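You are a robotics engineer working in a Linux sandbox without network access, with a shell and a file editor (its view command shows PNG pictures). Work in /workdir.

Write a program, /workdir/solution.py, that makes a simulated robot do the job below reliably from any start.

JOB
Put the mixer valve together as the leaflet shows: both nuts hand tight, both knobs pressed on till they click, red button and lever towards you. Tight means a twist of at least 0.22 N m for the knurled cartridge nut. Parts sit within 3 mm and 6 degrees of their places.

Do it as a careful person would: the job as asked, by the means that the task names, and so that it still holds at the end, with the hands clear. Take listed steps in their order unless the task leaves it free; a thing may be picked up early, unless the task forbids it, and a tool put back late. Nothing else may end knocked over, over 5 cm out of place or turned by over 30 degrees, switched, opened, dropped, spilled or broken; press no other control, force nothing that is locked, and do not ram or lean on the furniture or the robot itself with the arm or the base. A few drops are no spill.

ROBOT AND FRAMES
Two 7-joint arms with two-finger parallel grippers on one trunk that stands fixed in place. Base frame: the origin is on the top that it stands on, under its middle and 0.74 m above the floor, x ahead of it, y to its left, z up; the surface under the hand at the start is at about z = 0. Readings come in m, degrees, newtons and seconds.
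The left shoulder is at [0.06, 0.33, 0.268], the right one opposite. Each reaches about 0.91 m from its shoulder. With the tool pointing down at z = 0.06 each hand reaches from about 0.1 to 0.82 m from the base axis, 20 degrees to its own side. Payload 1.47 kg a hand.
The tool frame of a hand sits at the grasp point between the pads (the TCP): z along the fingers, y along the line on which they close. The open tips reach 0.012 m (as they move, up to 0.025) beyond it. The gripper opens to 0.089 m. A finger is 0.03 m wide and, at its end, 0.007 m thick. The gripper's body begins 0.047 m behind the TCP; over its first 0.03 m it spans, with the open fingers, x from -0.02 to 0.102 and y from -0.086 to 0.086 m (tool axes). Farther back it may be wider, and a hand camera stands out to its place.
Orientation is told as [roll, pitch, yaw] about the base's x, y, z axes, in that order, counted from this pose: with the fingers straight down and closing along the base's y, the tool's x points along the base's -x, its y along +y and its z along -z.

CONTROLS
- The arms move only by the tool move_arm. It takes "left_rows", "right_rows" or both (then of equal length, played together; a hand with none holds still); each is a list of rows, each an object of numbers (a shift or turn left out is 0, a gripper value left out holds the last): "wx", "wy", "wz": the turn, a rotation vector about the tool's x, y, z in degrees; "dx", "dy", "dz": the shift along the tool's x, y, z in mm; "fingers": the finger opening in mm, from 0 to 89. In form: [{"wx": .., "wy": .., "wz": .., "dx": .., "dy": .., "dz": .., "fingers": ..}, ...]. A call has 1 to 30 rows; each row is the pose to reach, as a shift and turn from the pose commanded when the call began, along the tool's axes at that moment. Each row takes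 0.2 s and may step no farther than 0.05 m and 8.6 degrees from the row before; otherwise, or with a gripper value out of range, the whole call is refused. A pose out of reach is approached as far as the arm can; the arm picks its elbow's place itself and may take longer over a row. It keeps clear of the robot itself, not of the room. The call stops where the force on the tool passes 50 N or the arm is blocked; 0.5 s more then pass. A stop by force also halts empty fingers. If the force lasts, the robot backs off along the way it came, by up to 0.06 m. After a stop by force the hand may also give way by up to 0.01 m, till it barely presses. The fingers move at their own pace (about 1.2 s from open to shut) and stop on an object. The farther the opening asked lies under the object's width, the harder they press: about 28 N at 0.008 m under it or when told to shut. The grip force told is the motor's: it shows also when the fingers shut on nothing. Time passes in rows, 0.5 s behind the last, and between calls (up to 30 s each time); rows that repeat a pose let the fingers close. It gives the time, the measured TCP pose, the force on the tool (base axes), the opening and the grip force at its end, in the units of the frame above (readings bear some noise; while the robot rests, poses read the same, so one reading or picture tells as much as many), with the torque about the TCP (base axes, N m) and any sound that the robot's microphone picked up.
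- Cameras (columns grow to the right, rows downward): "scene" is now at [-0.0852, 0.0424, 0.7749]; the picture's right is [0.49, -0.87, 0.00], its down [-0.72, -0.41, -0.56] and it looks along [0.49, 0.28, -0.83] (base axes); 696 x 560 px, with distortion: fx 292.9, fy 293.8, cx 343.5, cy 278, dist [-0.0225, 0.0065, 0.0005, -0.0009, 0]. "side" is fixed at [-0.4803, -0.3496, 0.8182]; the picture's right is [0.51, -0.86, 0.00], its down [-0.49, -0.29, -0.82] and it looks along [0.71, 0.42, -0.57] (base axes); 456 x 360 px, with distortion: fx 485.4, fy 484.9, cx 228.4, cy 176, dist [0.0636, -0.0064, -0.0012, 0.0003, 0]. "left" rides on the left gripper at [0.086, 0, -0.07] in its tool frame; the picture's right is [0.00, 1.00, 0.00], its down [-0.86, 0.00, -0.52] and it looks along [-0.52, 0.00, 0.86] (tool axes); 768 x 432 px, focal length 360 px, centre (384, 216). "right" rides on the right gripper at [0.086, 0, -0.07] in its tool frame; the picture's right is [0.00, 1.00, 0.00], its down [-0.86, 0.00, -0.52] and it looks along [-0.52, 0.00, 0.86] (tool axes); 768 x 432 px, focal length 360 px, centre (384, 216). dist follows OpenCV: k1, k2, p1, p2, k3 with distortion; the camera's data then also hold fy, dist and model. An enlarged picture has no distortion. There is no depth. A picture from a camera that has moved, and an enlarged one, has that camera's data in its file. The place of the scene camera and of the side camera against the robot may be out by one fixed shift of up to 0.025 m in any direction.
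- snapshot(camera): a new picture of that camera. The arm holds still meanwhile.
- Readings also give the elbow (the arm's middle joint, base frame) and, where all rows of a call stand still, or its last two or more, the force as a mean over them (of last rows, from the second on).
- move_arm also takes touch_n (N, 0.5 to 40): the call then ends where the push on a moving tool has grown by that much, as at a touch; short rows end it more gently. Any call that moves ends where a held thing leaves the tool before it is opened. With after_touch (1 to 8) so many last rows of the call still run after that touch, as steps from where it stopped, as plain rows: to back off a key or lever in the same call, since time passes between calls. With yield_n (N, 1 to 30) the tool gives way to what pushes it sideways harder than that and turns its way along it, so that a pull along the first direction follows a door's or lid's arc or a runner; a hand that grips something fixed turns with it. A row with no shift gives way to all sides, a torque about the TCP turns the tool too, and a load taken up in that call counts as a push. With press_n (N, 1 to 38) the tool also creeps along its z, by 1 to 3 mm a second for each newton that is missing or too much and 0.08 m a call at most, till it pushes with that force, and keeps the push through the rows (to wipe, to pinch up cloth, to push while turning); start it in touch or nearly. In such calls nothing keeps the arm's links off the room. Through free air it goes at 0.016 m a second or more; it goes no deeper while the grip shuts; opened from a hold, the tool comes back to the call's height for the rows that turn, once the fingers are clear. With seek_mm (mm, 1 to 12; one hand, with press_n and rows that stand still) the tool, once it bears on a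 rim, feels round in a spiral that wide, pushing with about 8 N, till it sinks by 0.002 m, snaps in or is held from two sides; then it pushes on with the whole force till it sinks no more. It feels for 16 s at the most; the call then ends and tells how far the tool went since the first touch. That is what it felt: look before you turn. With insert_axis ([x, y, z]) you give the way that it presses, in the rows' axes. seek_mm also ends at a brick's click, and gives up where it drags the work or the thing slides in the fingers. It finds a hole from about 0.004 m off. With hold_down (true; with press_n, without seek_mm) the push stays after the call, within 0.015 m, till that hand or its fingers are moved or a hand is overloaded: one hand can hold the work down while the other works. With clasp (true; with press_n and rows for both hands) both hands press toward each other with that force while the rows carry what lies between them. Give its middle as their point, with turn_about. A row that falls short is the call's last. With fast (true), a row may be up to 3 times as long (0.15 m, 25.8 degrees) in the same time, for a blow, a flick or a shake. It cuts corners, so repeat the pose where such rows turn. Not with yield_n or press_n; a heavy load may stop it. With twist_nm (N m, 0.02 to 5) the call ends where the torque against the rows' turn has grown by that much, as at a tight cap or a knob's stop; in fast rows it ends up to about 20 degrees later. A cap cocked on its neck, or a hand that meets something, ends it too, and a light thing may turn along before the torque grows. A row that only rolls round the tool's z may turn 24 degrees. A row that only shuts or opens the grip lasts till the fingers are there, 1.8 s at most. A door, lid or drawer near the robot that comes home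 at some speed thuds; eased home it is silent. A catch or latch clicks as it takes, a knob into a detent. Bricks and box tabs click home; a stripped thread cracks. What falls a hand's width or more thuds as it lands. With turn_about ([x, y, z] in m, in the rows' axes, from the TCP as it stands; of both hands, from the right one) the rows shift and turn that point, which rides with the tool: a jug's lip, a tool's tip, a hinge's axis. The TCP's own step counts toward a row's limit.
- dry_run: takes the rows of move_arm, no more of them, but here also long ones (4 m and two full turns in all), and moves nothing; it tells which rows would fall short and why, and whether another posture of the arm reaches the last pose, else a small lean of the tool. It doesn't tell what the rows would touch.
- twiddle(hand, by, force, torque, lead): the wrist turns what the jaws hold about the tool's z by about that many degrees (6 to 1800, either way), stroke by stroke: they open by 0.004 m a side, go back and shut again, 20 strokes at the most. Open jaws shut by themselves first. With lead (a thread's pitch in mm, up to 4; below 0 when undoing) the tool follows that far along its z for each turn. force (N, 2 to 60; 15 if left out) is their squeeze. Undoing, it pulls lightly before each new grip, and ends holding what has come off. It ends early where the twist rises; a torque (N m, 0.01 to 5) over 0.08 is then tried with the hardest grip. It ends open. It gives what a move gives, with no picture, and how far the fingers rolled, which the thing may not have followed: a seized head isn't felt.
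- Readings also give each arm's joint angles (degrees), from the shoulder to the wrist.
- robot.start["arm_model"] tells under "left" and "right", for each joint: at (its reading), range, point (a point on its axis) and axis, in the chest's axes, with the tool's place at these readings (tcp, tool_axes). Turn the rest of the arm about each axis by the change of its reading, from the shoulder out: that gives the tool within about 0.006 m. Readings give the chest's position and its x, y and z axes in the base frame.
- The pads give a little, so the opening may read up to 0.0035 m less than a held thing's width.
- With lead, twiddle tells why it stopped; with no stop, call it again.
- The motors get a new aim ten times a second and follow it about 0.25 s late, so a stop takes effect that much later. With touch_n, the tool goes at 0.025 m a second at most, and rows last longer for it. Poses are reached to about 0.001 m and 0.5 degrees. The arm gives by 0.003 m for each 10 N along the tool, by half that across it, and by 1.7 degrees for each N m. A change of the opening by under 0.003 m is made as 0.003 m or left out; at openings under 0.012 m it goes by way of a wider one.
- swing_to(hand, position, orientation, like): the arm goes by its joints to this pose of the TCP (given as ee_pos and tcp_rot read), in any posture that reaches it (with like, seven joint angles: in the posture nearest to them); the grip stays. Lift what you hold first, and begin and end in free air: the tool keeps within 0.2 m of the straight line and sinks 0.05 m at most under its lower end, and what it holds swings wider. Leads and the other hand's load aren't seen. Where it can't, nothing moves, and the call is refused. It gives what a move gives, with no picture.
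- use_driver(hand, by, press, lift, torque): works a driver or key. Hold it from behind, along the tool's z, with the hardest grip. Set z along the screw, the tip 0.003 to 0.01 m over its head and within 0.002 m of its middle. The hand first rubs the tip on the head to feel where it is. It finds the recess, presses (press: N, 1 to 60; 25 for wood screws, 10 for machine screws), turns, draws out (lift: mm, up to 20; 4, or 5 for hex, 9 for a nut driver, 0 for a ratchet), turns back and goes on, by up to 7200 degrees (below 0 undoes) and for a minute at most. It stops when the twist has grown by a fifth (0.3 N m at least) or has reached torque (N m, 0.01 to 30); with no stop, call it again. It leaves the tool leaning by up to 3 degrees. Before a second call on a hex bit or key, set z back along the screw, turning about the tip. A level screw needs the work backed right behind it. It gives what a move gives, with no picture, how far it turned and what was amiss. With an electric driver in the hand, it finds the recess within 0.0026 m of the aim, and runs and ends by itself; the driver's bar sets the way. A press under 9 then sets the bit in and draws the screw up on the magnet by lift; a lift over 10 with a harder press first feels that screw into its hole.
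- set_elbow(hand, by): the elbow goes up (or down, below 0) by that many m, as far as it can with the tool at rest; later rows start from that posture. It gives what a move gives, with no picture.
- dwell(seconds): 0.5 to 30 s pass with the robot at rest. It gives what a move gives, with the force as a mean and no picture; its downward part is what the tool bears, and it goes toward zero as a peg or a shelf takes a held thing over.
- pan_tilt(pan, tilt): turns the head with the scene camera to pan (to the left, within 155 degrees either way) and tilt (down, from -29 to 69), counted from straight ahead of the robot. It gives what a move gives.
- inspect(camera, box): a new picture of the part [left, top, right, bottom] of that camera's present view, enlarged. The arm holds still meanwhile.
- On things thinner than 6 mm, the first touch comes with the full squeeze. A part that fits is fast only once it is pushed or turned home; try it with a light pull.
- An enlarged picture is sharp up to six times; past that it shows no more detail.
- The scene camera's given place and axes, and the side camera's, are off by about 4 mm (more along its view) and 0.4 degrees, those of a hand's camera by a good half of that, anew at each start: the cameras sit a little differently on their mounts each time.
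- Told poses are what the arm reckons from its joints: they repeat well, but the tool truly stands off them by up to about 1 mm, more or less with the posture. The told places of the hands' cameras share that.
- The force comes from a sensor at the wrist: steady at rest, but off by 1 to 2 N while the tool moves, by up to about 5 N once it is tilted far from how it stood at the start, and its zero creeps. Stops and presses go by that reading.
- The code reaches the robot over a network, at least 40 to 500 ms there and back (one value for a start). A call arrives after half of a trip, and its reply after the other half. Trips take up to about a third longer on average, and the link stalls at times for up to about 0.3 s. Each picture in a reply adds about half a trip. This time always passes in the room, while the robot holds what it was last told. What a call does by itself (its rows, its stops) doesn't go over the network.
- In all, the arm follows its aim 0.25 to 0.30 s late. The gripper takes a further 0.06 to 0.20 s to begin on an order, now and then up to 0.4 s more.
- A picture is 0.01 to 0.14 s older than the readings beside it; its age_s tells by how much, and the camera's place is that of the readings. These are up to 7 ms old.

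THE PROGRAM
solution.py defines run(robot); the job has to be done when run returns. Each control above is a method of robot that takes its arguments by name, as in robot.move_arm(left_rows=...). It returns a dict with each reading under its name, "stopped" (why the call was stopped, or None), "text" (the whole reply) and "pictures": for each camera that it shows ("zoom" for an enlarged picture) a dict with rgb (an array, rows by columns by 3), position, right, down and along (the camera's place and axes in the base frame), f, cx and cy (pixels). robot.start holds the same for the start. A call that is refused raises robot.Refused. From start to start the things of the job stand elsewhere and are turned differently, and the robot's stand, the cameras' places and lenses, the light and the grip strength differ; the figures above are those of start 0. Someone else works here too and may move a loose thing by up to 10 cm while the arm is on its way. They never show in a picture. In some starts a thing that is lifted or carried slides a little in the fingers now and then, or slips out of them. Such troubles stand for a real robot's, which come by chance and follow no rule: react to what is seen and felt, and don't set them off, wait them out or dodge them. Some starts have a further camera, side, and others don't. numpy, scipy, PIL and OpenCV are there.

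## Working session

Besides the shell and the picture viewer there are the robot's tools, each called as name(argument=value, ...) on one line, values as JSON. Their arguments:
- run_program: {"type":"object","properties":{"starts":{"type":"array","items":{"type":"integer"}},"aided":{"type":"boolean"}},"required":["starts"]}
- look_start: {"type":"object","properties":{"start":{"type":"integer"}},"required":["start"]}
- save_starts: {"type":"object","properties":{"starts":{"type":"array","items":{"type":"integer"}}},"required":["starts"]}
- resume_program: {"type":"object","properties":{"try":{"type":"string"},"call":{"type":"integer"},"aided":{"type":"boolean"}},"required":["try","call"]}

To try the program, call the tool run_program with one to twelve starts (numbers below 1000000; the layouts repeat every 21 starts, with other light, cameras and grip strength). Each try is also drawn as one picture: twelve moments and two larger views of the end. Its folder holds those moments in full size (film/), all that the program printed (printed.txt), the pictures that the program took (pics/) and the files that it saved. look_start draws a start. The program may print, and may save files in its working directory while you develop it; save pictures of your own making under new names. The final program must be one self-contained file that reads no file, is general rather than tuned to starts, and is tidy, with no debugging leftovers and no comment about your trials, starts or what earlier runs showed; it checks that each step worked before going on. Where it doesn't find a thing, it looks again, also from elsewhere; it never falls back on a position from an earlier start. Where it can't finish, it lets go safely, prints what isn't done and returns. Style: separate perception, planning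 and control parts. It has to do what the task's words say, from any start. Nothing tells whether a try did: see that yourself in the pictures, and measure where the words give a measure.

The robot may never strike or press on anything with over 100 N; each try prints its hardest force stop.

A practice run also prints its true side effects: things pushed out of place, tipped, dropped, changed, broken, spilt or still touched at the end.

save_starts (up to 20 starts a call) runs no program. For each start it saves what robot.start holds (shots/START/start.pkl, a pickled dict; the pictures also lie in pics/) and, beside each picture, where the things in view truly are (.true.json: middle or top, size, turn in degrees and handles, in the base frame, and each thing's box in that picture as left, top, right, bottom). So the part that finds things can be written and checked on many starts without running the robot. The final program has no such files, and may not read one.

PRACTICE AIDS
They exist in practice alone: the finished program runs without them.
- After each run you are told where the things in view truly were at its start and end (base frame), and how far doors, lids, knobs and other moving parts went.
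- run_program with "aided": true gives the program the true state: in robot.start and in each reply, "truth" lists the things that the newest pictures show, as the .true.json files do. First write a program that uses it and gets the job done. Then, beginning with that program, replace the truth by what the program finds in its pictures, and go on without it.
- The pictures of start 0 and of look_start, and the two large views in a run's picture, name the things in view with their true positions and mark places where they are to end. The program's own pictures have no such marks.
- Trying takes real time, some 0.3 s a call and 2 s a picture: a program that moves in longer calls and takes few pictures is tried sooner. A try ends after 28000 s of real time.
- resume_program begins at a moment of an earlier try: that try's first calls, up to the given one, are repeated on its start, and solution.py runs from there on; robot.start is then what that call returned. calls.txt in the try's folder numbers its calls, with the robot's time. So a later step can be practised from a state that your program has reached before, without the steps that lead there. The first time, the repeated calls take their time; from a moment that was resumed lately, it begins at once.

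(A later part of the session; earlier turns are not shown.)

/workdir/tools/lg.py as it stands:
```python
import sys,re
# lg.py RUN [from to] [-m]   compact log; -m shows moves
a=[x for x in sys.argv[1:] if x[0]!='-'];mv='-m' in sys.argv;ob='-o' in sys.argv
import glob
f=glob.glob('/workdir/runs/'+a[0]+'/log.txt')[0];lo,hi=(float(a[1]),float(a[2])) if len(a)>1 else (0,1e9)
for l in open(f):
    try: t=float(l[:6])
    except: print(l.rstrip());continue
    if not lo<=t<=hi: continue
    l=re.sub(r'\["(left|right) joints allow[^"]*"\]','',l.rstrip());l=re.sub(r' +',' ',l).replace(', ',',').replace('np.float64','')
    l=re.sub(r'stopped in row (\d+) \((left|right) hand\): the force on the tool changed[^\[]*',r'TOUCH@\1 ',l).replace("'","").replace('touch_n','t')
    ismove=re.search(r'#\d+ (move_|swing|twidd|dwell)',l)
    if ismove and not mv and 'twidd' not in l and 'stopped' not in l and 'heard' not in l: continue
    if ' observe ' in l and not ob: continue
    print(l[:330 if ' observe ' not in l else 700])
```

```bash
cd /workdir; cat src/d_find.py
```

```text
# =============================================================================
# Perception: finding the valve, its surroundings and the loose parts
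# =============================================================================

LIKELY = 0.45  # the least score of a match that is worth a closer look
SURE = 0.55  # the least score of a close match that is acted on
TRUSTED = 0.65  # the least score of a match from afar that is seldom false
SPARE = 13.0  # the fingers open this much wider than a part


@dataclass(eq=False)
class Kind:
    """A sort of part: how it looks and how it is held."""
    name: str
    body: Body
    key: tuple  # the paint that gives it away: (paint, height, blob radius)
    bands: tuple  # the stretches by which it may be held, the usual one first: (width, bottom, top)
    tips: float  # height of the finger tips on the part in the usual grip
    turns: int = 1  # how many turns about the upright look different
    spins: tuple = tuple(range(0, 360, 15))  # turns of the hand in the usual grip
    alongs: tuple = (0,)  # places along its x at which it may be held

    @property
    def width(self):
        return self.bands[0][0]

    @property
    def core(self):
        """The body without a knob's button or lever."""
        return BARE_KNOB if self.body in (TEMPERATURE_KNOB, LEVER_KNOB) else self.body

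    @property
    def reversible(self):
        return self.body in (SLEEVE, STOP_RING)


CARTRIDGE_BANDS = ((18.1, 27, 41), (24.0, 3, 26))
KNOB_GRIP = {"bands": ((41.4, 0, 27),), "tips": 11.0, "spins": (90, 60, 75, 105, 120, 240, 255, 270, 285, 300)}
WHITE = Kind("white cartridge", WHITE_CARTRIDGE, (GREY, 32, 7), CARTRIDGE_BANDS, 29.0)
FLOW = Kind("blue cartridge", BLUE_CARTRIDGE, (BLUE, 24, 8), CARTRIDGE_BANDS, 29.0)
NUTS = Kind("cartridge nut", NUT, (BRASS, 13, 12), ((35.0, 0, 15),), 5.5)
RING = Kind("stop ring", STOP_RING, (RED, 7, 10), ((29.6, 0, 9),), 2.0)
SLEEVES = Kind("sleeve", SLEEVE, (DARK, 45, 12), ((42.3, 0, 45),), 27.0)
PLATE = Kind("face plate", FACE_PLATE, (GREY, 10, 30), ((56.0, 0, 8),), 1.5, 40, (0, 180), (0, -20, 20, -40, 40))
KNOB = Kind("temperature knob", TEMPERATURE_KNOB, (GREY, 29, 12), turns=18, **KNOB_GRIP)
LEVER = Kind("lever knob", LEVER_KNOB, (GREY, 29, 12), turns=24, **KNOB_GRIP)
KINDS = (WHITE, FLOW, NUTS, RING, SLEEVES, PLATE, KNOB, LEVER)


@dataclass(eq=False)
class Part:
    kind: Kind
    pose: np.ndarray
    score: float = 0.0

    @property
    def middle(self):
        return apply(self.pose, self.kind.body.middle)

    @property
    def bottom(self):
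        return apply(self.pose, self.kind.body.creases[:, :3])[:, 2].min()

    @property
    def shape(self):
        return self.kind.body, self.pose


def level_grid(pose, half_x, half_y, step, height=0.0):
    x, y = np.meshgrid(np.arange(-half_x, half_x + 1, step), np.arange(-half_y, half_y + 1, step))
    return apply(pose, np.dstack([x, y, np.full(x.shape, height)]).astype(float))


def wood_tones(view, points):
    """The bench's tones, from points of which most lie on bare wood."""
    rgb = view.sample(points).reshape(-1, 3)
    shades = tones(rgb[rgb.any(1)])
    return np.median(shades[shades[:, 1] > np.percentile(shades[:, 1], 20)], axis=0)


def blobs(view, grid, key, most, visible=None):
    """The points of a grid where a paint is densest; visible(points) tells where to trust the picture."""
    paint, height, radius = key
    points = grid + height * UP
    step = norm(grid[0, 1] - grid[0, 0])
    amount = paint_maps(view.sample(points), view.wood)[paint]
    if visible:
        amount *= cv2.resize(visible(points[1::3, 1::3]).astype(np.float32), amount.shape[::-1])
    density = cv2.GaussianBlur(amount, (0, 0), 0.7 * radius / step)
    density -= 0.6 * cv2.GaussianBlur(amount, (0, 0), 2.0 * radius / step)
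    peaks = (density >= cv2.dilate(density, np.ones((int(radius / step) * 2 + 3,) * 2))) & (density > 0.05)
    return grid[peaks][np.argsort(-density[peaks])[:most]]


def turned(pose, angles, about=(0, 0, 0)):
    """The pose turned about the upright through one of its points."""
    pivot = apply(pose, about)
    return [shift(*pivot) @ turn(z=angle) @ shift(*-pivot) @ pose for angle in angles]


def find_valve(view):
    """The valve's score and pose in a wide picture."""
    grid = level_grid(shift(380), 400, 600, 4)
    best = (0.0, None)
    for spot in blobs(view, grid, (BRASS, 45, 35), 3):
        coarse = view.near(spot, 200, 3.5)
        _, pose = best_match(coarse, VALVE, turned(shift(*spot), range(0, 360, 8)), disc(30, 5), most=90)
        fine = view.near(spot, 200, 1.3)
        fit = best_match(fine, VALVE, turned(pose, np.arange(-6, 7, 1.5)), disc(9, 1.5))
        best = fit if fit[0] > best[0] else best
    return best


def find_leaflet(view, valve):
    """The score and pose of the leaflet, which stands behind the valve."""
    pose = valve @ shift(y=230)
    for grain, span, reach in ((8.0, 36, 220), (4.0, 6, 30), (1.6, 2, 8)):
        angles = np.arange(-span, span + 0.1, grain / 2)
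        score, pose = best_match(view.near(place(pose) + 130 * UP, 300 + reach, grain), LEAFLET,
                                 turned(pose, angles), disc(reach, 1.2 * grain))
    return score, pose


def find_wall(view, valve, leaflet):
    """A pose on the bench's back edge with y into the wall; just behind the leaflet if no edge shows."""
    behind = apply(inv(valve) @ leaflet, [[-210, 90, 0], [210, 90, 0]])[:, 1].max()
    best = (0.012, valve @ shift(y=behind))
    for angle in np.arange(-8, 9):
        band = valve @ shift(y=behind + 110) @ turn(z=angle)
        rgb = view.sample(level_grid(band, 620, 140, 3))
        shades = cv2.blur(tones(rgb)[..., 1], (15, 1))
        fall = np.where(rgb[:-4].any(-1) & rgb[4:].any(-1), shades[:-4] - shades[4:], 0)
        strength = np.clip(fall, -0.1, 0.1).mean(1)
        if strength.max() > best[0]:
            best = (strength.max(), band @ shift(y=3 * (strength.argmax() + 2) - 140))
    return best[1]


def locate(view, kind, stance, spot, reach, turns, screens=()):
    """The best fit of a part in a given stance, with its middle within reach of a spot on the bench."""
    body = kind.body
    middle = apply(stance, body.middle)
    pose = shift(spot[0] - middle[0], spot[1] - middle[1]) @ stance
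    centre = apply(pose, body.middle)
    grain = max(1.4, body.size / 35) if turns > 1 else 1.2
    coarse = view.near(centre, body.size + reach + 4, grain)
    _, pose = best_match(coarse, body, turned(pose, np.arange(turns) * 360 / turns, body.middle),
                         disc(reach, 1.5 * grain), screens, most=110)
    fine = view.near(centre, body.size + reach + 4, max(0.8, 0.9 / view.density(centre)))
    angles = np.linspace(-1, 1, 5) * 200 / turns if turns > 1 else [0]
    score, pose = best_match(fine, body, turned(pose, angles, body.middle), disc(2.5 * grain, 0.8), screens)
    return Part(kind, pose, score)


def lean_plate(view, plate):
    """The best fit of the face plate, which may lie flat, on its rest, or lean on something."""
    close = view.near(plate.middle, 130, max(1.2, 0.9 / view.density(plate.middle)))
    sight = (view.eye - plate.middle) / (view.eye - plate.middle)[2]
    starts = [shift(*plate.middle + (height - plate.middle[2]) * sight) @ turn(z=yaw_of(plate.pose)) @ turn(*tilt)
              @ shift(*-FACE_PLATE.middle)
              for height, *tilt in ((4, 0, 0), (15, 0, 0), (11, 0, 5), (11, 0, -5), (11, 13, 0), (11, -13, 0))]
    if plate.middle[2] > 16 or tilt_of(plate.pose) > 6:
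        starts.append(plate.pose)
    fits = []
    for start in starts:
        leans = tilt_of(start) > 1 or start is plate.pose
        _, pose = best_match(close, FACE_PLATE, turned(start, (-3, 0, 3), FACE_PLATE.middle), disc(7, 1.5), most=130)
        sigma = (3, 3, 3, 4, 2, 2) if leans else (3, 3, 1 + 2 * (start[2, 3] > 1), 0, 0, 2)
        pose = refine(view, FACE_PLATE, pose, sigma, axes=pose, windows=(4, 3, 2, 1.2, 0.8, 0.6))
        fit = Part(PLATE, pose, score_of(view, FACE_PLATE, pose))
        if leans:
            fit.score -= 0.02 + 0.04 * (abs(fit.bottom) > 2.5) + 0.1 * (fit.middle[2] < 8)
        fits.append(fit)
    return max(fits, key=lambda fit: fit.score)


def score_at(close, body, pose, screens=()):
    return best_match(close, body, [pose], np.zeros((1, 3)), screens)[0]


def score_of(view, body, pose, screens=(), grain=0.6):
    centre = apply(pose, body.middle)
    return score_at(view.near(centre, body.size + 4, max(grain, 0.9 / view.density(centre))), body, pose, screens)


def overlap(a, b):
    """Whether two parts claim the same room."""
    small, big = sorted((a, b), key=lambda part: part.kind.body.size)
    if norm(a.middle - b.middle) > a.kind.body.size + b.kind.body.size:
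        return False
    if small.kind is PLATE:
        return norm(a.middle - b.middle) < 60
    points = np.vstack([big.kind.body.skin[:, :3], big.kind.body.creases[:, :3]])
    inside = small.kind.body.distance(apply(inv(small.pose) @ big.pose, points)) < -3
    return inside.sum() > 2 or big.kind is not PLATE and norm(a.middle - b.middle) < 20


def best_apart(parts, wanted):
    """The best parts that don't overlap, no more of a kind than are wanted."""
    kept, left = [], list(wanted)
    for part in sorted(parts, key=lambda p: -p.score):
        if part.kind in left and not any(overlap(part, other) for other in kept):
            kept.append(part)
            left.remove(part.kind)
    return kept


def find_standing(view, kind, grid, visible):
    """Where a picture may show a part on its foot, on a grid."""
    for spot in blobs(view, grid, kind.key, 6 if kind.key[0] == GREY else 4, visible):
        part = locate(view, kind, shift(), spot, 30 if kind is PLATE else 20, kind.turns)
        yield lean_plate(view, part) if kind is PLATE and part.score > 0.35 else part


def stances(kind):
    """Turnings that point a part's axis in all directions."""
    rings = ((0, 1), (30, 6), (60, 12), (90, 24), (120, 12), (150, 6), (180, 1))
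    return [turn(z=azimuth) @ turn(y=tilt) for tilt, count in rings if tilt <= 90 or not kind.reversible
            for azimuth in range(0, 180 if tilt == 90 and kind.reversible else 360, 360 // count)]


def swivelled(pose, about, turns):
    """The pose turned by rotation vectors of its own frame about one of its points."""
    return [pose @ shift(*about) @ turn(*vector) @ shift(*-about) for vector in turns]


def resting(view, body, pose, level):
    """The pose slid along the line of sight until the body rests on a level."""
    sight = view.eye - apply(pose, body.middle)
    return shift(*sight * (level - apply(pose, body.creases[:, :3])[:, 2].min()) / sight[2]) @ pose


def evidence(view, body, pose, score, screens):
    """A score, weighted by how much of the picture the pose explains and by the colours that it hides."""
    pixels = view.project(apply(pose, edge_points(view, body, pose, screens)[:, :3]))
    cells = np.unique(np.floor(pixels / view.density(place(pose)) / 2.5) @ [1, 1j])
    shown = body.skin_from(apply(inv(pose), view.eye), pose[2, :3], 60)[:, 6]
    hidden = [paint for paint in (RED, BLUE, BRASS) if paint in body.skin[:, 6] and (shown == paint).sum() < 3]
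    return score * len(cells) ** 0.25 * 0.88 ** len(hidden)


def settle(view, kind, pose, level, steady, screens):
    """A round part from a rough pose: either steady on a level, or leaning or lying on something above it."""
    core, about = kind.core, kind.core.middle
    centre = apply(pose, about)
    close = view.near(centre, kind.body.size + 22, max(0.7, 0.9 / view.density(centre)))
    sight = (view.eye - centre) / (view.eye - centre)[2]
    if steady:
        _, pose = best_match(close, core, turned(pose, np.arange(-9, 10, 3), about), disc(3, 0.75), screens)
    else:
        for step, heights in ((12, (0, 9, 18)), (7, (-4, 0, 4)), (4, (0,))):
            offsets = np.vstack([disc(0.35 * step, 0.12 * step) + height * sight for height in heights])
            _, pose = best_match(close, core, swivelled(pose, about, disc(step, step)), offsets, screens, most=160)
    if kind.turns > 1:
        rolls = swivelled(pose, about, [(0, 0, angle) for angle in range(0, 360, 8)])
        pose = max(rolls, key=lambda p: evidence(close, kind.body, p, score_at(close, kind.body, p, screens), screens))
    sigma = (2, 2, 0.3, 0.5, 0.5, 4) if steady else (2, 2, 4, 4, 4, 4)
    pose = refine(view, kind.body, pose, sigma, screens, windows=(1.8, 1.2, 0.8, 0.6, 0.5))
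    if Part(kind, pose).bottom < -2 and not steady:
        pose = resting(view, kind.body, pose, 0)
    return Part(kind, pose, score_of(view, kind.body, pose, screens))


def find_fallen(view, kind, spot, reach, screens=()):
    """The best fit of a round part in any stance, near a spot on what it lies on."""
    core, centre = kind.core, spot + 16 * UP
    coarse = view.near(centre, core.size + reach + 16, 1.3)
    rough = []
    for stance in stances(kind):
        pose = resting(view, core, shift(*centre - apply(stance, core.middle)) @ stance, spot[2])
        score, pose = best_match(coarse, core, [pose], disc(reach, 1.8), screens, most=130)
        rough.append((evidence(coarse, core, pose, score, screens), pose))
    poses = [pose for _, pose in sorted(rough, key=lambda fit: -fit[0])]
    steadies = [pose for pose in poses if round(tilt_of(pose)) % 90 == 0]
    fits = [(1.0, settle(view, kind, pose, spot[2], True, screens)) for pose in steadies[:4]]
    fits += [(0.93, settle(view, kind, pose, spot[2], False, screens)) for pose in poses[:4]]
    return max(fits, key=lambda fit: fit[0] * evidence(view, *fit[1].shape, fit[1].score, screens))[1]


def find_fallen_plate(view, spot, reach):
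    """The best fit of the face plate at any slant, near a spot on what it lies on."""
    tilts = ((0, 0), (0, 10), (0, -10), (0, 22), (0, -22), (20, 0), (-20, 0), (40, 0), (-40, 0))
    stances_tried = [shift(z=spot[2] - Part(PLATE, turn(*tilt)).bottom) @ turn(*tilt) for tilt in tilts]
    fits = sorted((locate(view, PLATE, stance, spot, reach, PLATE.turns) for stance in stances_tried),
                  key=lambda fit: -fit.score)
    return max((lean_plate(view, lean_plate(view, fit)) for fit in fits[:3]), key=lambda fit: fit.score)


def find_strays(view, kind, grid, visible, bare, screens, hints=()):
    """Where a picture may show a part in any stance, near the hints or on a grid.

    A grey part is only convincing where bare(points) tells that nothing grey is behind it.
    """
    paint, height, radius = kind.key
    grey = paint in (GREY, DARK)
    spots = list(hints)
    for spot in blobs(view, grid, (GREY if grey else paint, min(height, 33), radius), 12,
                      lambda points: visible(points) & bare(points) if grey else visible(points)):
        if all(norm((spot - other)[:2]) > 16 for other in spots):
            spots.append(spot)
    for spot in spots[:3 if kind is PLATE else 5]:
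        part = find_fallen_plate(view, spot, 36) if kind is PLATE else find_fallen(view, kind, spot, 22, screens)
        points = apply(part.pose, kind.body.corners)
        part.score *= 0.72 + 0.28 * ramp(bare(points).mean(), 0.3, 0.75) if grey else 1
        if np.mean(np.any([body.contains(apply(inv(pose), points)) for body, pose in screens], axis=0)) < 0.2:
            yield part


def refind(view, part, screens=()):
    """A part at rest, measured in a close picture."""
    kind, body = part.kind, part.kind.body
    if kind is PLATE:
        return lean_plate(view, part)
    close = view.near(part.middle, body.size + 12, 0.6)
    turns = kind.turns > 1 or 5 < tilt_of(part.pose) < 175
    starts = turned(part.pose, np.arange(-9, 10, 3) if turns else [0], kind.core.middle)
    _, pose = best_match(close, body, starts, disc(6, 0.6), screens)
    pose = refine(view, body, pose, (2, 2, 0.7, 0, 0, 3 * turns), screens, windows=(1.2, 0.7, 0.45))
    return Part(kind, pose, score_of(view, body, pose, screens))


def find_in_hand(view, part, tool, opening):
    """A held part, which may have slid or swung between the pads since it was at `part.pose`."""
    body, screens = part.kind.body, [(fingers_body(round(opening, 1)), tool)]
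    close = view.near(part.middle, body.size + 18, 0.6 if body.size < 60 else 1.0)
    pads = tool @ shift(z=finger_reach(opening) - 8)
    offsets = disc(12, 0.75)[:, [0, 2, 1]] @ tool[:3, :3].T
    sigma = (2, 0.5, 2, 3 if part.kind is PLATE else 0.5, 3, 3 * (part.kind.turns > 1))
    wobbles = np.outer((0, -1, 1), (5, 0, 0) if part.kind is PLATE else (0, 0, 6))[:3 if part.kind.turns > 1 else 1]

    def fitted(start):
        pose = refine(view, body, start, sigma, screens, tool, windows=(1.2, 0.8, 0.5, 0.4, 0.4))
        return Part(part.kind, pose, score_of(view, body, pose, screens, 0.25))

    best = fitted(part.pose)
    for swings_tried in ((0,), (-6, 6), (-12, 12, -18, 18, -25, 25)):
        for swing, wobble in itertools.product(swings_tried, wobbles):
            start = pads @ turn(y=swing) @ inv(pads) @ part.pose @ turn(*wobble)
            fit = fitted(best_match(close, body, [start], offsets, screens)[1])
            best = fit if fit.score > best.score + 0.03 else best
        if best.score > 0.62:
            break
    return best


def find_on_seat(view, kind, seat, screens):
    """A part on or above its seat, where it may also have stuck askew."""
    body = kind.body
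    close = view.near(apply(seat, body.middle) + 12 * UP, body.size + 30, 0.6 if kind is not PLATE else 1.0)

    def fitted(starts, reach, tilt):
        offsets = np.vstack([disc(reach, reach / (2 + (reach > 2))) + rise * UP for rise in np.arange(-2, 44, 0.75)])
        _, pose = best_match(close, body, starts, offsets, screens)
        sigma = (reach / 2, reach / 2, 2, tilt, tilt, 3 * (kind.turns > 1))
        pose = refine(view, body, pose, sigma, screens, windows=(1.2, 0.8, 0.5, 0.4))
        return Part(kind, pose, score_of(view, body, pose, screens))

    straight = fitted([seat], 1.2, 1)
    if straight.score > 0.7:
        return straight
    yaws = range(-24, 25, 12) if kind in (KNOB, LEVER) else range(-4, 5, 4) if kind is PLATE else [0]
    starts = [pose for yaw in yaws for pose in swivelled(seat @ turn(z=yaw), kind.core.middle, disc(16, 8))]
    askew = fitted(starts, 4.5, 4)
    return askew if askew.score > straight.score + 0.08 else straight


def find_valve_closely(view, valve):
    """The valve's score and pose in a hand's picture, from a rough pose."""
    close = view.near(place(valve), 200, 2.0)
    score, pose = best_match(close, VALVE, turned(valve, range(-6, 7, 2)), disc(45, 2.5), most=130)
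    return score, refine(view, VALVE, pose, (3, 3, 0, 0, 0, 2), windows=(4, 3, 2, 1.2))


def find_bores(view, valve):
    """Where the mouths of the two bores show in a close picture."""
    close = view.near(apply(valve, [0, 0, 60]), 100, 0.6)
    _, pose = best_match(close, VALVE_TOP, turned(valve, range(-2, 3)), disc(13, 0.7))
    pose = refine(view, VALVE_TOP, pose, (1, 1, 3, 0, 0, 1), windows=(1.2, 0.9, 0.7, 0.5))
    return view.project(apply(pose, MOUTHS))


def fit_mount(views, valve):
    """From pictures of the valve from several sides: how the camera is off its given place, and the valve's pose."""
    sigma = np.array([2.5, 2.5, 3, 0.15, 0.15, 0.15, 4, 4, 1])
    bores = [find_bores(view, valve) for view in views]

    def placement(x, view):
        return view.pose @ nudge(x[:6]), valve @ shift(*x[6:8]) @ turn(z=x[8])

    def misses(x):
        rows = [x / sigma]
        for view, pixels in zip(views, bores):
            camera, pose = placement(x, view)
            mouths = apply(pose, MOUTHS)
            rows.append((view.posed(camera).project(mouths) - pixels).ravel() / view.density(mouths[0]) / 0.3)
        return np.concatenate(rows)

    x = least_squares(misses, np.zeros(9)).x
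    x = fit_edges(views, VALVE_TOP, placement, sigma, windows=(0.9, 0.7, 0.5, 0.4, 0.4), start=x)
    return nudge(x[:6]), placement(x, views[0])[1]


def align_to_valve(view, valve):
    """The view with its camera shifted so that it shows the valve where that is known to be."""
    score, seen = best_match(view.near(place(valve), 200, 1.3), VALVE, [valve], disc(45, 1.5), most=130)
    if score < LIKELY:
        return view
    camera = shift(*place(valve) - place(seen)) @ view.pose
    sight = view.near(place(valve), 1, 1).pose

    def placement(x, _):
        return shift(*sight[:3, :3] @ x) @ camera, valve

    fit = fit_edges([view], VALVE, placement, (3, 3, 12), windows=(4, 3, 2, 1.5, 1.5))
    return view.posed(placement(fit, view)[0])
```

```bash
cd /workdir; for r in runs/019_* runs/020_*; do python3 tools/lg.py $(basename $r) | grep "in hand" | sed "s/^/$(basename $r | sed 's/_start/./') /" ; done | awk '{$2="";$3="";$4="";$5="";$6=""; print}' | sort -k2,2 -s | grep -i "knob\|plate" | cut -c1-130; echo; grep -c seek_mm runs/0{19,20}_*/log.txt
```

```text
019.100      face plate 0.75 change [-0.28 0.14 -0.35] [ 0.14 0.1 -0.2 ] hold [-0.13 0.14 23.03]
019.102      face plate 0.43 change [ 0.29 -0.13 -0.53] [0.04 0.09 0.18] hold [-0.14 -0.12 22.97]
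019.103      face plate 0.73 change [-0.11 0.3 -0.08] [0.31 0.21 0.1 ] hold [-0.3 0.3 23.05]
019.104      face plate 0.42 change [-2.03 -0.02 5.16] [-0.19 -4.3 0.16] hold [-2.92 -0.04 27.83]
019.105      face plate 0.61 change [ 0.47 -0.06 0.68] [-0.22 -0.19 0.3 ] hold [-0.14 -0.06 23.52]
020.106      face plate 0.73 change [ 0.09 -0.08 0.11] [ 0.62 -0.08 -0.19] hold [-0.16 -0.1 23.66]
020.107      face plate 0.71 change [-0.32 0.1 -0.07] [ 0.23 -0.09 -0.04] hold [-0.56 0.1 23.67]
020.108      face plate 0.69 change [-0.1 -0.11 -0.41] [0.04 0.32 0.02] hold [-0.22 -0.11 23.14]
020.109      face plate 0.58 change [ 0.11 0.32 -0.87] [ 0.12 0.36 -0.06] hold [-19.8 0.3 22.36]
020.109      face plate 0.58 change [ 0.01 0.06 -0.11] [ 0.23 -0.26 -0.05] hold [-19.79 0.36 22.25]
020.122      face plate 0.69 change [ 0.23 -0.25 0.11] [ 0.17 0.07 -0.24] hold [-0.35 -0.66 23.64]
020.122      face plate 0.71 change [-0.01 0.01 -0.05] [ 0.1 -0.11 -0.03] hold [-0.36 -0.65 23.59]
020.125      face plate 0.52 change [0.13 0.4 0.99] [-5.37 -1.13 0.42] hold [ 0.27 0.39 24.53]
019.100      lever knob 0.85 change [-0.32 0.16 0.02] [-0.03 -0.37 0.22] hold [-0.44 0.16 34.52]
019.102      lever knob 0.73 change [-0.64 0.07 0.72] [ 3.25 -0.51 5.83] hold [ 3.33 0.05 31.89]
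019.102      lever knob 0.58 change [-0.35 0.04 -1.93] [ 2.47 -4.15 5.58] hold [ 2.98 0.09 29.96]
019.102      lever knob 0.79 change [-0.92 -0.1 -0.05] [ 0.18 -0.79 -0.29] hold [-1.15 -0.13 34.8 ]
019.103      lever knob 0.88 change [0.06 0.27 0.2 ] [ 0.09 -0.63 0.24] hold [-0.1 0.27 35.36]
019.105      lever knob 0.82 change [-0.22 -0.38 -0.01] [-0.02 -0.61 0.13] hold [-0.85 -0.43 34.86]
019.105      lever knob 0.83 change [ 0.13 0. -0.04] [-0.04 0.5 0.06] hold [-0.71 -0.43 34.83]
020.106      lever knob 0.85 change [-0.37 0.21 -0.03] [-0.09 -0.32 0.24] hold [-0.35 0.21 34.97]
020.107      lever knob 0.79 change [-0.6 -0.04 -0.05] [ 0.17 -0.69 0.18] hold [-0.49 0.01 36.07]
020.108      lever knob 0.79 change [-0.03 -0.18 -0.22] [ 0.2 -0.08 0.52] hold [-1.25 -0.18 33.15]
020.108      lever knob 0.79 change [ 0.12 -0. -0.03] [-0.01 0.02 0.1 ] hold [-1.14 -0.18 33.12]
020.108      lever knob 0.81 change [-0.1 -0.1 0.15] [-0.14 -0.34 0.47] hold [-0.74 -0.08 34.92]
020.109      lever knob 0.78 change [ 0.78 0.08 -1.48] [ 0.4 -1.01 0.2 ] hold [ 0.82 0. 33.21]
020.109      lever knob 0.78 change [-0. 0.01 0.05] [ 0.04 0.02 -0.06] hold [ 0.81 0.01 33.26]
020.109      lever knob 0.79 change [-0.29 -0.04 -0.01] [ 0.06 -0.86 0.08] hold [ 0.53 -0.03 33.25]
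020.109      lever knob 0.79 change [-0.11 -0.01 -0.1 ] [ 0.02 -0.69 0.03] hold [ 0.42 -0.04 33.15]
020.109      lever knob 0.79 change [-0.45 0. 0.04] [ 0.05 -1. -0.02] hold [-0.03 -0.04 33.19]
020.109      lever knob 0.75 change [ 0.03 -0.05 0. ] [-0.06 0.07 0.74] hold [ 0. -0.09 33.19]
020.109      lever knob 0.8 change [-0.52 -0.76 -0.11] [-0.14 -0.47 -0.22] hold [-0.15 -0.76 34.47]
020.125      lever knob 0.87 change [-0.23 0. -0.39] [-0.13 -0.8 -0.14] hold [-0.02 0. 35.36]
019.100      temperature knob 0.81 change [-0.29 0.11 -0.12] [ 0.16 -0.4 0.41] hold [-0.84 0.01 35.01]
019.102      temperature knob 0.85 change [-0.51 0.16 -0.12] [-0.06 -0.33 0.13] hold [-0.87 0.26 34.56]
019.103      temperature knob 0.8 change [-0.22 0.31 0.11] [ 0.05 -0.56 -0.84] hold [-0.24 0.31 34.59]
019.105      temperature knob 0.81 change [0.83 0.08 0.07] [-0.24 -0.93 0.7 ] hold [ 1.19 0.06 35.22]
020.106      temperature knob 0.78 change [-0.26 -0.09 0.41] [-0.15 2.11 -0.28] hold [17.2 -0.11 30.12]
020.106      temperature knob 0.7 change [ 0.08 0.03 -0.11] [-0.22 -0.1 -0.58] hold [17.28 -0.08 30.01]
020.106      temperature knob 0.86 change [ 0.04 -0.14 0.33] [ 0.19 -0.94 0.38] hold [ 0. -0.08 34.94]
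020.107      temperature knob 0.79 change [-0.27 -0.08 0.13] [-0.08 -0.41 -1.05] hold [-0.97 -0.05 34.35]
020.108      temperature knob 0.79 change [ 0.03 -0.15 -0.04] [-0.04 -0.24 0.93] hold [-0.03 -0.2 34.15]
020.109      temperature knob 0.78 change [-1.05 -0.75 -0.12] [-0.25 -0.48 -0.11] hold [-1.06 -0.7 34.33]
020.122      temperature knob 0.79 change [-0.93 0. -0.23] [-0.1 -0.28 0.02] hold [-0.96 0. 34.83]
020.125      temperature knob 0.75 change [-0.56 -0.13 -0.44] [ 0.02 -0.79 1.05] hold [-0.81 -0.13 34.99]

runs/019_start100/log.txt:0
runs/019_start101/log.txt:0
runs/019_start102/log.txt:0
runs/019_start103/log.txt:0
runs/019_start104/log.txt:0
runs/019_start105/log.txt:0
runs/020_start106/log.txt:0
runs/020_start107/log.txt:0
runs/020_start108/log.txt:0
runs/020_start109/log.txt:4
runs/020_start122/log.txt:4
runs/020_start125/log.txt:0
```

```bash
cd /workdir; python3 tools/lg.py 020_start109 | grep -i "mount\|refind\|in hand\|plan_grasp\|on seat" | cut -c1-150 | head -60; python3 tools/lg.py 020_start122 60 135 -m | cut -c1-200 | grep -v swing
```

```text
 18.3 #17 mount error [-2.14 2.98 0.66 -0.02 0.09 0.06] valve [ 359.78 106.34 0. -0. -0. -134.85] [0.68,0.63,0.73]
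 18.3 #17 mount vs nominal left [-2.92 1.95 0.79 -0.02 0.04 -0. ]
 32.3 #25 mount error [-1.89 -2.12 0.9 -0.05 0. -0. ] valve [ 361.05 107.12 0. -0. -0. -135.47] [0.68,0.66,0.61]
 32.3 #25 mount vs nominal right [-0.6 -1.33 1.14 -0.02 -0. -0.07]
 37.9 #36 plan_grasp 0.2s (left,38.98,detours 0,[212.8,-148.3,54.0],lean 0,[72,21,0,121,0,38,57])
 53.6 #42 refind white cartridge 0.73 [212.1,-146.7,-0.5] y0.0 t0.0 was white cartridge 0.68 [213.0,-146.7,0.0] y0.0 t0.0
 53.6 #42 plan_grasp 0.2s (left,18.75,detours 0,[212.1,-146.7,53.5],lean 0,[72,21,0,121,0,38,57])
 70.1 #49 in hand 0.1s white cartridge 0.73 change [ 0.04 -0.58 -0.76] [-0.32 -0.15 -0. ] hold [-0.24 -0.58 53.19]
 84.1 #55 on seat white cartridge 0.77 [-1.02 0.81 0.66 0.29 -0.02 -0. ]
 84.1 #55 plan_grasp 0.2s (left,20.23,detours 0,[392.3,26.7,54.0],lean 0,[42,13,0,133,0,34,27])
 88.0 #59 refind blue cartridge 0.71 [392.5,26.2,-0.1] y0.0 t0.0 was blue cartridge 0.67 [391.9,26.7,0.0] y0.0 t0.0
 88.0 #59 plan_grasp 0.2s (left,18.55,detours 0,[392.5,26.2,53.9],lean 0,[42,13,0,133,0,34,12])
 103.0 #66 in hand 0.1s blue cartridge 0.73 change [-0.44 -0.6 -0.1 ] [-0.21 0.31 -0. ] hold [-0.61 -0.54 54.27]
 116.3 #72 on seat blue cartridge 0.7 [ 0.16 -0.29 -0.4 0.19 -0.27 -0. ]
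 116.3 #72 plan_grasp 0.3s (left,32.92,detours 0,[374.0,293.6,29.8],lean 0,[7,-3,0,160,0,23,22])
 120.6 #76 refind cartridge nut 0.94 [375.5,293.2,0.5] y0.0 t0.0 was cartridge nut 0.95 [375.2,293.0,0.0] y0.0 t0.0
 120.6 #76 plan_grasp 0.2s (left,22.02,detours 0,[375.5,293.2,30.4],lean 0,[7,-3,0,160,0,23,22])
 137.2 #84 in hand 0.1s cartridge nut 0.86 change [-0.42 -0.73 0.14] [-0. -0.52 -0. ] hold [-0.55 -0.7 30.01]
 147.9 #90 on seat cartridge nut 0.85 [-0.07 0.14 4.59 0.18 -0.66 -0. ]
 242.2 #98 on seat cartridge nut 0.71 [-0.46 0.92 -0.07 -0.14 0.62 -0. ]
 242.2 #98 plan_grasp 0.2s (left,35.55,detours 0,[148.6,-135.7,29.8],lean 0,[79,20,0,128,0,32,-86])
 250.2 #104 refind cartridge nut 0.93 [147.9,-136.8,0.5] y0.0 t0.0 was cartridge nut 0.88 [148.4,-136.9,0.0] y0.0 t0.0
 250.2 #104 plan_grasp 0.1s (left,17.51,detours 0,[147.9,-136.8,30.3],lean 0,[79,20,0,127,0,32,-86])
 266.9 #111 in hand 0.1s cartridge nut 0.8 change [-0.6 -0.75 0.48] [-0.32 -0.3 0. ] hold [-1.06 -0.74 30.57]
 278.6 #117 on seat cartridge nut 0.76 [ 0.19 0.72 4.95 -0.42 0.19 -0. ]
 381.6 #125 on seat cartridge nut 0.85 [-0.25 0.66 0.06 -0.29 0.38 -0. ]
 381.6 #125 plan_grasp 0.2s (left,30.54,detours 0,[616.3,345.6,26.7],lean 0,[-2,32,0,108,0,40,-62])
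 385.7 #129 refind stop ring 0.99 [618.5,345.7,0.6] y0.0 t0.0 was stop ring 0.97 [618.5,345.4,0.0] y0.0 t0.0
 385.7 #129 plan_grasp 0.2s (left,19.05,detours 0,[618.5,345.7,27.2],lean 0,[-2,33,0,107,0,40,-62])
 401.6 #136 in hand 0.1s stop ring 0.92 change [ 0.28 -0.74 0.25] [-0.19 -0.16 -0. ] hold [-0.09 -0.71 27. ]
 411.4 #142 on seat stop ring 0.92 [ 0.02 0.58 0.68 -0.27 0.24 -0. ]
 411.4 #142 plan_grasp 0.2s (left,33.57,detours 0,[156.6,54.3,50.6],lean 0,[71,-12,0,165,0,28,-139])
 415.8 #146 refind sleeve 0.89 [156.2,54.3,0.4] y0.0 t0.0 was sleeve 0.87 [156.4,54.5,0.0] y0.0 t0.0
 415.8 #146 plan_grasp 0.2s (left,22.83,detours 0,[156.2,54.3,51.0],lean 0,[71,-12,0,165,0,28,-139])
 433.1 #154 in hand 0.5s sleeve 0.58 change [-0.56 -0.63 -0.19] [-0.27 -0.02 0. ] hold [-0.36 -0.63 50.04]
 447.0 #160 on seat sleeve 0.94 [ 0.38 -0.68 0.6 -0.32 0.05 -0. ]
 447.0 #160 plan_grasp 0.2s (left,26.7,detours 0,[600.1,238.1,50.6],lean 0,[10,28,0,110,0,42,-95])
 451.3 #164 refind sleeve 0.92 [601.7,236.2,-0.2] y0.0 t0.0 was sleeve 0.89 [601.3,235.7,0.0] y0.0 t0.0
 451.3 #164 plan_grasp 0.2s (left,16.02,detours 0,[601.7,236.2,50.5],lean 0,[10,29,0,109,0,42,-95])
 468.0 #171 in hand 0.4s sleeve 0.59 change [-0.18 -0.61 -0.47] [-0.21 -0.16 0. ] hold [-0.48 -0.49 50.7 ]
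 482.9 #177 on seat sleeve 0.86 [-0.11 -0.53 0.81 -0.47 0.06 -0. ]
 482.9 #177 plan_grasp 0.0s None
 490.5 #182 refind face plate 0.67 [235.5,230.7,8.9] y-91.1 t4.2 was face plate 0.60 [235.7,231.1,9.6] y-90.8 t4.6
 490.5 #182 plan_grasp 0.5s (right,46.4,detours 0,[237.1,251.8,30.9],lean 4,[72,43,0,88,3,53,-18])
 498.9 #186 refind face plate 0.89 [234.4,233.6,8.0] y-90.8 t5.3 was face plate 0.87 [234.4,233.3,7.7] y-90.8 t5.2
 498.9 #186 plan_grasp 0.4s (right,25.94,detours 0,[236.2,255.0,29.7],lean 5,[72,44,0,85,3,55,-19])
 514.8 #193 in hand 2.4s face plate 0.58 change [ 0.11 0.32 -0.87] [ 0.12 0.36 -0.06] hold [-19.8 0.3 22.36]
 527.1 #198 in hand 2.3s face plate 0.58 change [ 0.01 0.06 -0.11] [ 0.23 -0.26 -0.05] hold [-19.79 0.36 22.25]
 560.0 #206 on seat face plate 0.76 [-0.17 1.49 4.52 -0.17 0.82 -0.1 ]
 563.6 #208 on seat face plate 0.85 [ 1.16 2.84 3.29 -1.25 -0.45 0.04]
 569.4 #211 on seat face plate 0.9 [ 0.8 1.43 -0.97 -0.76 0.48 -0.67]
 569.4 #211 plan_grasp 0.1s (left,32.23,detours 0,[427.4,357.6,34.7],lean 0,[-4,4,0,150,0,26,-129])
 573.9 #215 refind temperature knob 0.78 [428.7,356.6,0.1] y148.9 t0.0 was temperature knob 0.78 [429.2,357.3,0.0] y151.1 t0.0
 573.9 #215 plan_grasp 0.1s (left,14.95,detours 0,[428.7,356.6,34.9],lean 0,[-4,4,0,150,0,26,-125])
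 591.6 #223 in hand 0.2s temperature knob 0.78 change [-1.05 -0.75 -0.12] [-0.25 -0.48 -0.11] hold [-1.06 -0.7 34.33]
 601.5 #229 on seat temperature knob 0.84 [-0.67 0.81 1.43 -0.36 -0.19 -0.39]
 613.4 #236 on seat temperature knob 0.87 [-0.53 0.77 0.47 -0.24 -0.18 -0.82]
 613.4 #236 plan_grasp 0.1s (right,33.15,detours 0,[100.4,132.3,34.7],lean 0,[85,18,0,130,0,32,10])
 618.4 #240 refind lever knob 0.84 [101.3,132.1,1.3] y165.5 t0.0 was lever knob 0.83 [101.6,131.2,0.0] y165.0 t0.0
 618.4 #240 plan_grasp 0.1s (right,13.53,detours 0,[101.3,132.1,36.0],lean 0,[85,18,0,130,0,32,9])
 60.3 #51 move_ l (8,{dx: -0.3,dy: -0.3,dz: -86.8}) -> [283.2,101.2,188.7] [-0.2,-0.2,-119.9] q [42,-27,4,149,2,58,104] F [-0.4,-0.1,-0.5] Mz 0.0 w 26.9
 60.3 #52 on seat white cartridge 0.78 [-0.09 -0.25 0.37 -0.12 0. 0. ]
 60.3 #52 === STEP blue cartridge into the cold bore
 60.3 #52 plan_grasp 0.2s (left,36.34,detours 0,[369.1,264.2,54.0],lean 0,[12,-8,0,160,0,28,42])
 61.7 #53 move_ l (1,{fingers: 31.1}) -> [283.3,101.0,188.6] [-0.2,-0.2,-119.9] q [42,-27,4,149,2,58,104] F [-0.3,-0.2,-0.6] Mz 0.0 w 30.9
 63.8 #56 refind blue cartridge 0.72 [369.6,265.0,-0.3] y0.0 t0.0 was blue cartridge 0.70 [369.3,264.4,0.0] y0.0 t0.0
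 63.8 #56 plan_grasp 0.2s (left,24.99,detours 0,[369.6,265.0,53.7],lean 0,[12,-8,0,160,0,28,42])
 66.2 #57 move_ l (1,{fingers: 31.1}) -> [368.8,264.4,144.1] [-0.2,-0.1,-150.2] q [12,-23,0,154,0,49,42] F [-0.3,0.2,-0.2] Mz -0.01 w 30.9
 68.7 #58 move_ l (2,{dx: 1.1,dz: 45.4,wx: -0.2,wy: 0.1,wz: -0.2}) {t: 4.0} -> [369.4,264.4,98.1] [-0.1,0.1,-149.7] q [12,-17,0,158,0,39,43] F [0.0,0.1,0.0] Mz -0.01 w 30.9
 71.7 #59 move_ l (12,{dx: 0.4,dy: -0.3,dz: 44.4,wx: -0.1,wy: -0.1,wz: 0.3}) {t: 4.0} -> [370.2,264.9,53.7] [0.3,-0.1,-150.2] q [12,-8,0,160,0,28,41] F [0.0,-0.2,-0.1] Mz 0.0 w 30.9
 73.1 #60 move_ l (1,{fingers: 0.0}) -> [370.2,265.0,53.8] [0.3,-0.1,-150.2] q [12,-8,0,160,0,28,41] F [0.0,-0.2,0.0] Mz -0.01 w 18.1
 74.9 #61 move_ l (6,{dx: -0.7,dy: 0.2,dz: -89.9,wx: 0.3,wy: 0.1,wz: -0.2}) -> [369.3,264.5,144.3] [0.1,0.3,-149.7] q [12,-24,0,155,0,49,42] F [0.0,0.1,-0.9] Mz -0.01 w 18.1
 77.8 #64 in hand 0.1s blue cartridge 0.71 change [-1.29 0.09 2.75] [-0.26 -1. -0. ] hold [-1.72 -0.07 56.81]
 79.0 #65 move_ l (2,{dx: 0.7,dy: -0.3,dz: 9.2,wx: 0.2,wy: 0.9}) -> [226.2,40.9,180.0] [0.3,0.9,150.3] q [58,-24,2,149,1,54,30] F [0.2,-0.2,-0.7] Mz -0.01 w 17.6
 81.7 #66 move_ l (10,{dx: -1.2,dy: 0.6,dz: 47.2,wx: 0.3}) {t: 4.0} -> [225.2,40.5,132.1] [0.1,0.8,150.2] q [57,-19,3,153,1,45,30] F [-0.5,0.0,-0.3] Mz 0.0 w 17.6
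 86.0 #67 move_ l (21,{dx: -0.4,dy: -0.1,dz: 41.1,wx: 0.1,wy: 0.1}) {t: 14} -> [225.2,40.6,104.6] [-0.2,0.6,150.3] q [57,-15,4,155,1,39,30] F [-0.5,0.7,0.7] Mz 0.0 w 17.6 TOUCH@18 
 86.0 #67 let go blue cartridge 0.00 [224.4,41.4,47.8] y-59.5 t0.4 bottom 47.7
 87.0 #68 move_ l (1,{fingers: 27.1}) -> [225.2,40.6,104.6] [-0.2,0.6,150.2] q [57,-15,4,155,1,39,30] F [0.0,-0.2,-0.1] Mz 0.0 w 26.9
 89.2 #69 move_ l (8,{dx: 0.9,dy: -0.3,dz: -87.3}) -> [224.7,41.0,192.2] [-0.1,0.7,150.2] q [56,-25,4,147,2,57,29] F [-0.1,0.1,-0.5] Mz 0.0 w 26.9
 89.2 #70 on seat blue cartridge 0.72 [ 0.08 -0.37 -1.05 0.28 0.07 0. ]
 89.2 #70 === STEP nut on the hot side
 89.2 #70 plan_grasp 1.4s (left,126.09,detours 1,[108.1,-35.5,29.4],lean 20,[81,16,0,131,3,52,4])
 92.2 #71 move_ l (1,{fingers: 48.0}) -> [224.7,41.0,191.9] [-0.1,0.6,150.2] q [56,-25,4,147,2,57,29] F [-0.1,0.1,-0.5] Mz 0.01 w 47.7
 93.8 #74 refind cartridge nut 0.93 [108.1,-37.0,-0.6] y0.0 t0.0 was cartridge nut 0.90 [108.2,-36.8,0.0] y0.0 t0.0
 93.8 #74 plan_grasp 1.4s (left,107.61,detours 1,[108.2,-37.4,28.8],lean 20,[81,17,0,131,3,52,4])
 97.5 #75 move_ l (1,{fingers: 48.0}) -> [115.6,-65.3,113.9] [0.0,-20.0,104.8] q [79,11,2,122,2,68,5] F [0.1,0.1,-0.3] Mz 0.01 w 47.7
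 99.9 #76 move_ l (2,{dx: 1.9,dy: -0.1,dz: 44.9,wx: -0.1,wz: -0.2}) {t: 4.0} -> [112.2,-52.0,70.7] [0.0,-20.1,105.3] q [78,13,3,127,2,60,5] F [0.4,0.3,-0.2] Mz 0.04 w 47.7
 102.9 #77 move_ l (12,{dx: 0.2,dz: 44.6,wx: 0.1,wy: 0.1,wz: 0.3}) {t: 4.0} -> [109.0,-37.5,28.6] [-0.1,-20.1,104.8] q [78,17,3,131,1,52,5] F [0.2,0.2,-0.2] Mz 0.02 w 47.7
 104.3 #78 move_ l (1,{fingers: 0.0}) -> [109.1,-37.7,28.8] [0.0,-20.1,104.8] q [78,17,3,131,1,52,5] F [0.2,0.1,0.0] Mz 0.02 w 34.9
 105.5 #79 move_ l (3,{dx: -6.9,dz: -18.8}) -> [109.0,-37.8,49.6] [0.0,-20.0,104.8] q [78,14,4,131,2,56,5] F [0.2,0.1,-1.0] Mz 0.02 w 34.9
 107.1 #80 move_ l (5,{dx: 6.5,dy: 0.5,dz: -70.2,wx: -0.1,wz: -0.2}) -> [116.2,-66.7,112.7] [0.0,-20.0,105.3] q [77,11,4,121,1,67,6] F [-0.1,0.0,-0.9] Mz -0.01 w 34.9
 107.1 #81 in hand 0.1s cartridge nut 0.83 change [-0.86 -0.1 -0.21] [-0. 0.04 0. ] hold [ 8.41 -0.1 27.69]
 107.1 #81 plan_set_down 1.4s (left,108.22,detours 0,[376.7,415.6,28.9],lean 20,[-9,8,0,144,-18,45,-24])
 112.9 #84 in hand 0.1s cartridge nut 0.83 change [ 0.17 -0. -0.16] [0.04 0.06 0. ] hold [ 8.58 -0.1 27.53]
 117.6 #85 move_ l (4,{dx: -6.6,dy: -0.8,dz: 76.8,wx: -0.3,wy: -0.1,wz: -0.1}) {t: 4.0} -> [376.5,417.3,43.7] [-0.2,-20.1,149.6] q [8,6,-17,144,-15,47,-27] F [0.6,0.0,-0.9] Mz 0.02 w 34.9
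 120.6 #86 move_ l (17,{dx: 9.3,dy: 1.4,dz: 23.1,wx: -0.3,wy: -0.1,wz: -0.1}) {t: 4.0} -> [376.0,416.1,29.1] [0.5,-20.3,149.9] q [8,8,-16,144,-14,45,-28] F [0.4,-0.2,-0.2] Mz 0.04 w 34.9 TOUCH@12 
 120.6 #86 let go cartridge nut 0.00 [374.6,416.7,0.3] y45.3 t0.5 bottom 0.2
 121.8 #87 move_ l (1,{fingers: 47.9}) -> [376.0,416.1,29.1] [0.5,-20.3,149.9] q [8,8,-16,144,-14,45,-28] F [0.8,0.0,-0.6] Mz 0.04 w 48.3
 124.2 #88 move_ l (9,{dz: -90.0}) -> [403.3,401.0,114.0] [0.5,-20.2,149.8] q [10,0,-15,136,-13,62,-28] F [0.7,0.2,-0.7] Mz 0.02 w 48.3
 124.2 #88 plan_part_view 0.3s (left,17.29,detours 0,[439.6,379.3,133.0],lean 0,[-7,-8,0,143,0,45,-37])
 125.7 #90 fallen 1.3s cartridge nut 0.73 [375.3,416.1,-0.2] y3.1 t0.1 mid [375.3,416.0,7.8]
 125.7 #90 fallen 1.4s cartridge nut 0.76 [375.3,416.0,-0.2] y0.1 t0.1 mid [375.3,416.0,7.8]
 125.7 #90 fallen 1.0s cartridge nut 0.31 [411.7,288.7,17.6] y-173.2 t89.9 mid [403.8,287.7,17.7]
 125.7 #91 refind cartridge nut 0.78 [375.0,416.2,-0.4] y0.1 t0.1 was cartridge nut 0.76 [375.3,416.0,-0.2] y0.1 t0.1
 125.7 #91 refind cartridge nut 0.77 [375.1,416.2,-0.3] y45.3 t0.0 was cartridge nut 1.00 [374.7,416.8,0.0] y45.3 t0.0
 125.7 #91 plan_grasp 0.2s (left,23.83,detours 0,[375.0,416.2,29.5],lean 0,[-15,-1,0,158,0,23,-42])
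 131.9 #92 move_ l (1,{fingers: 48.0}) -> [439.7,379.1,133.1] [0.2,-0.1,149.9] q [-6,-8,-1,143,0,46,-37] F [0.2,-0.1,-0.2] Mz 0.0 w 48.3
```

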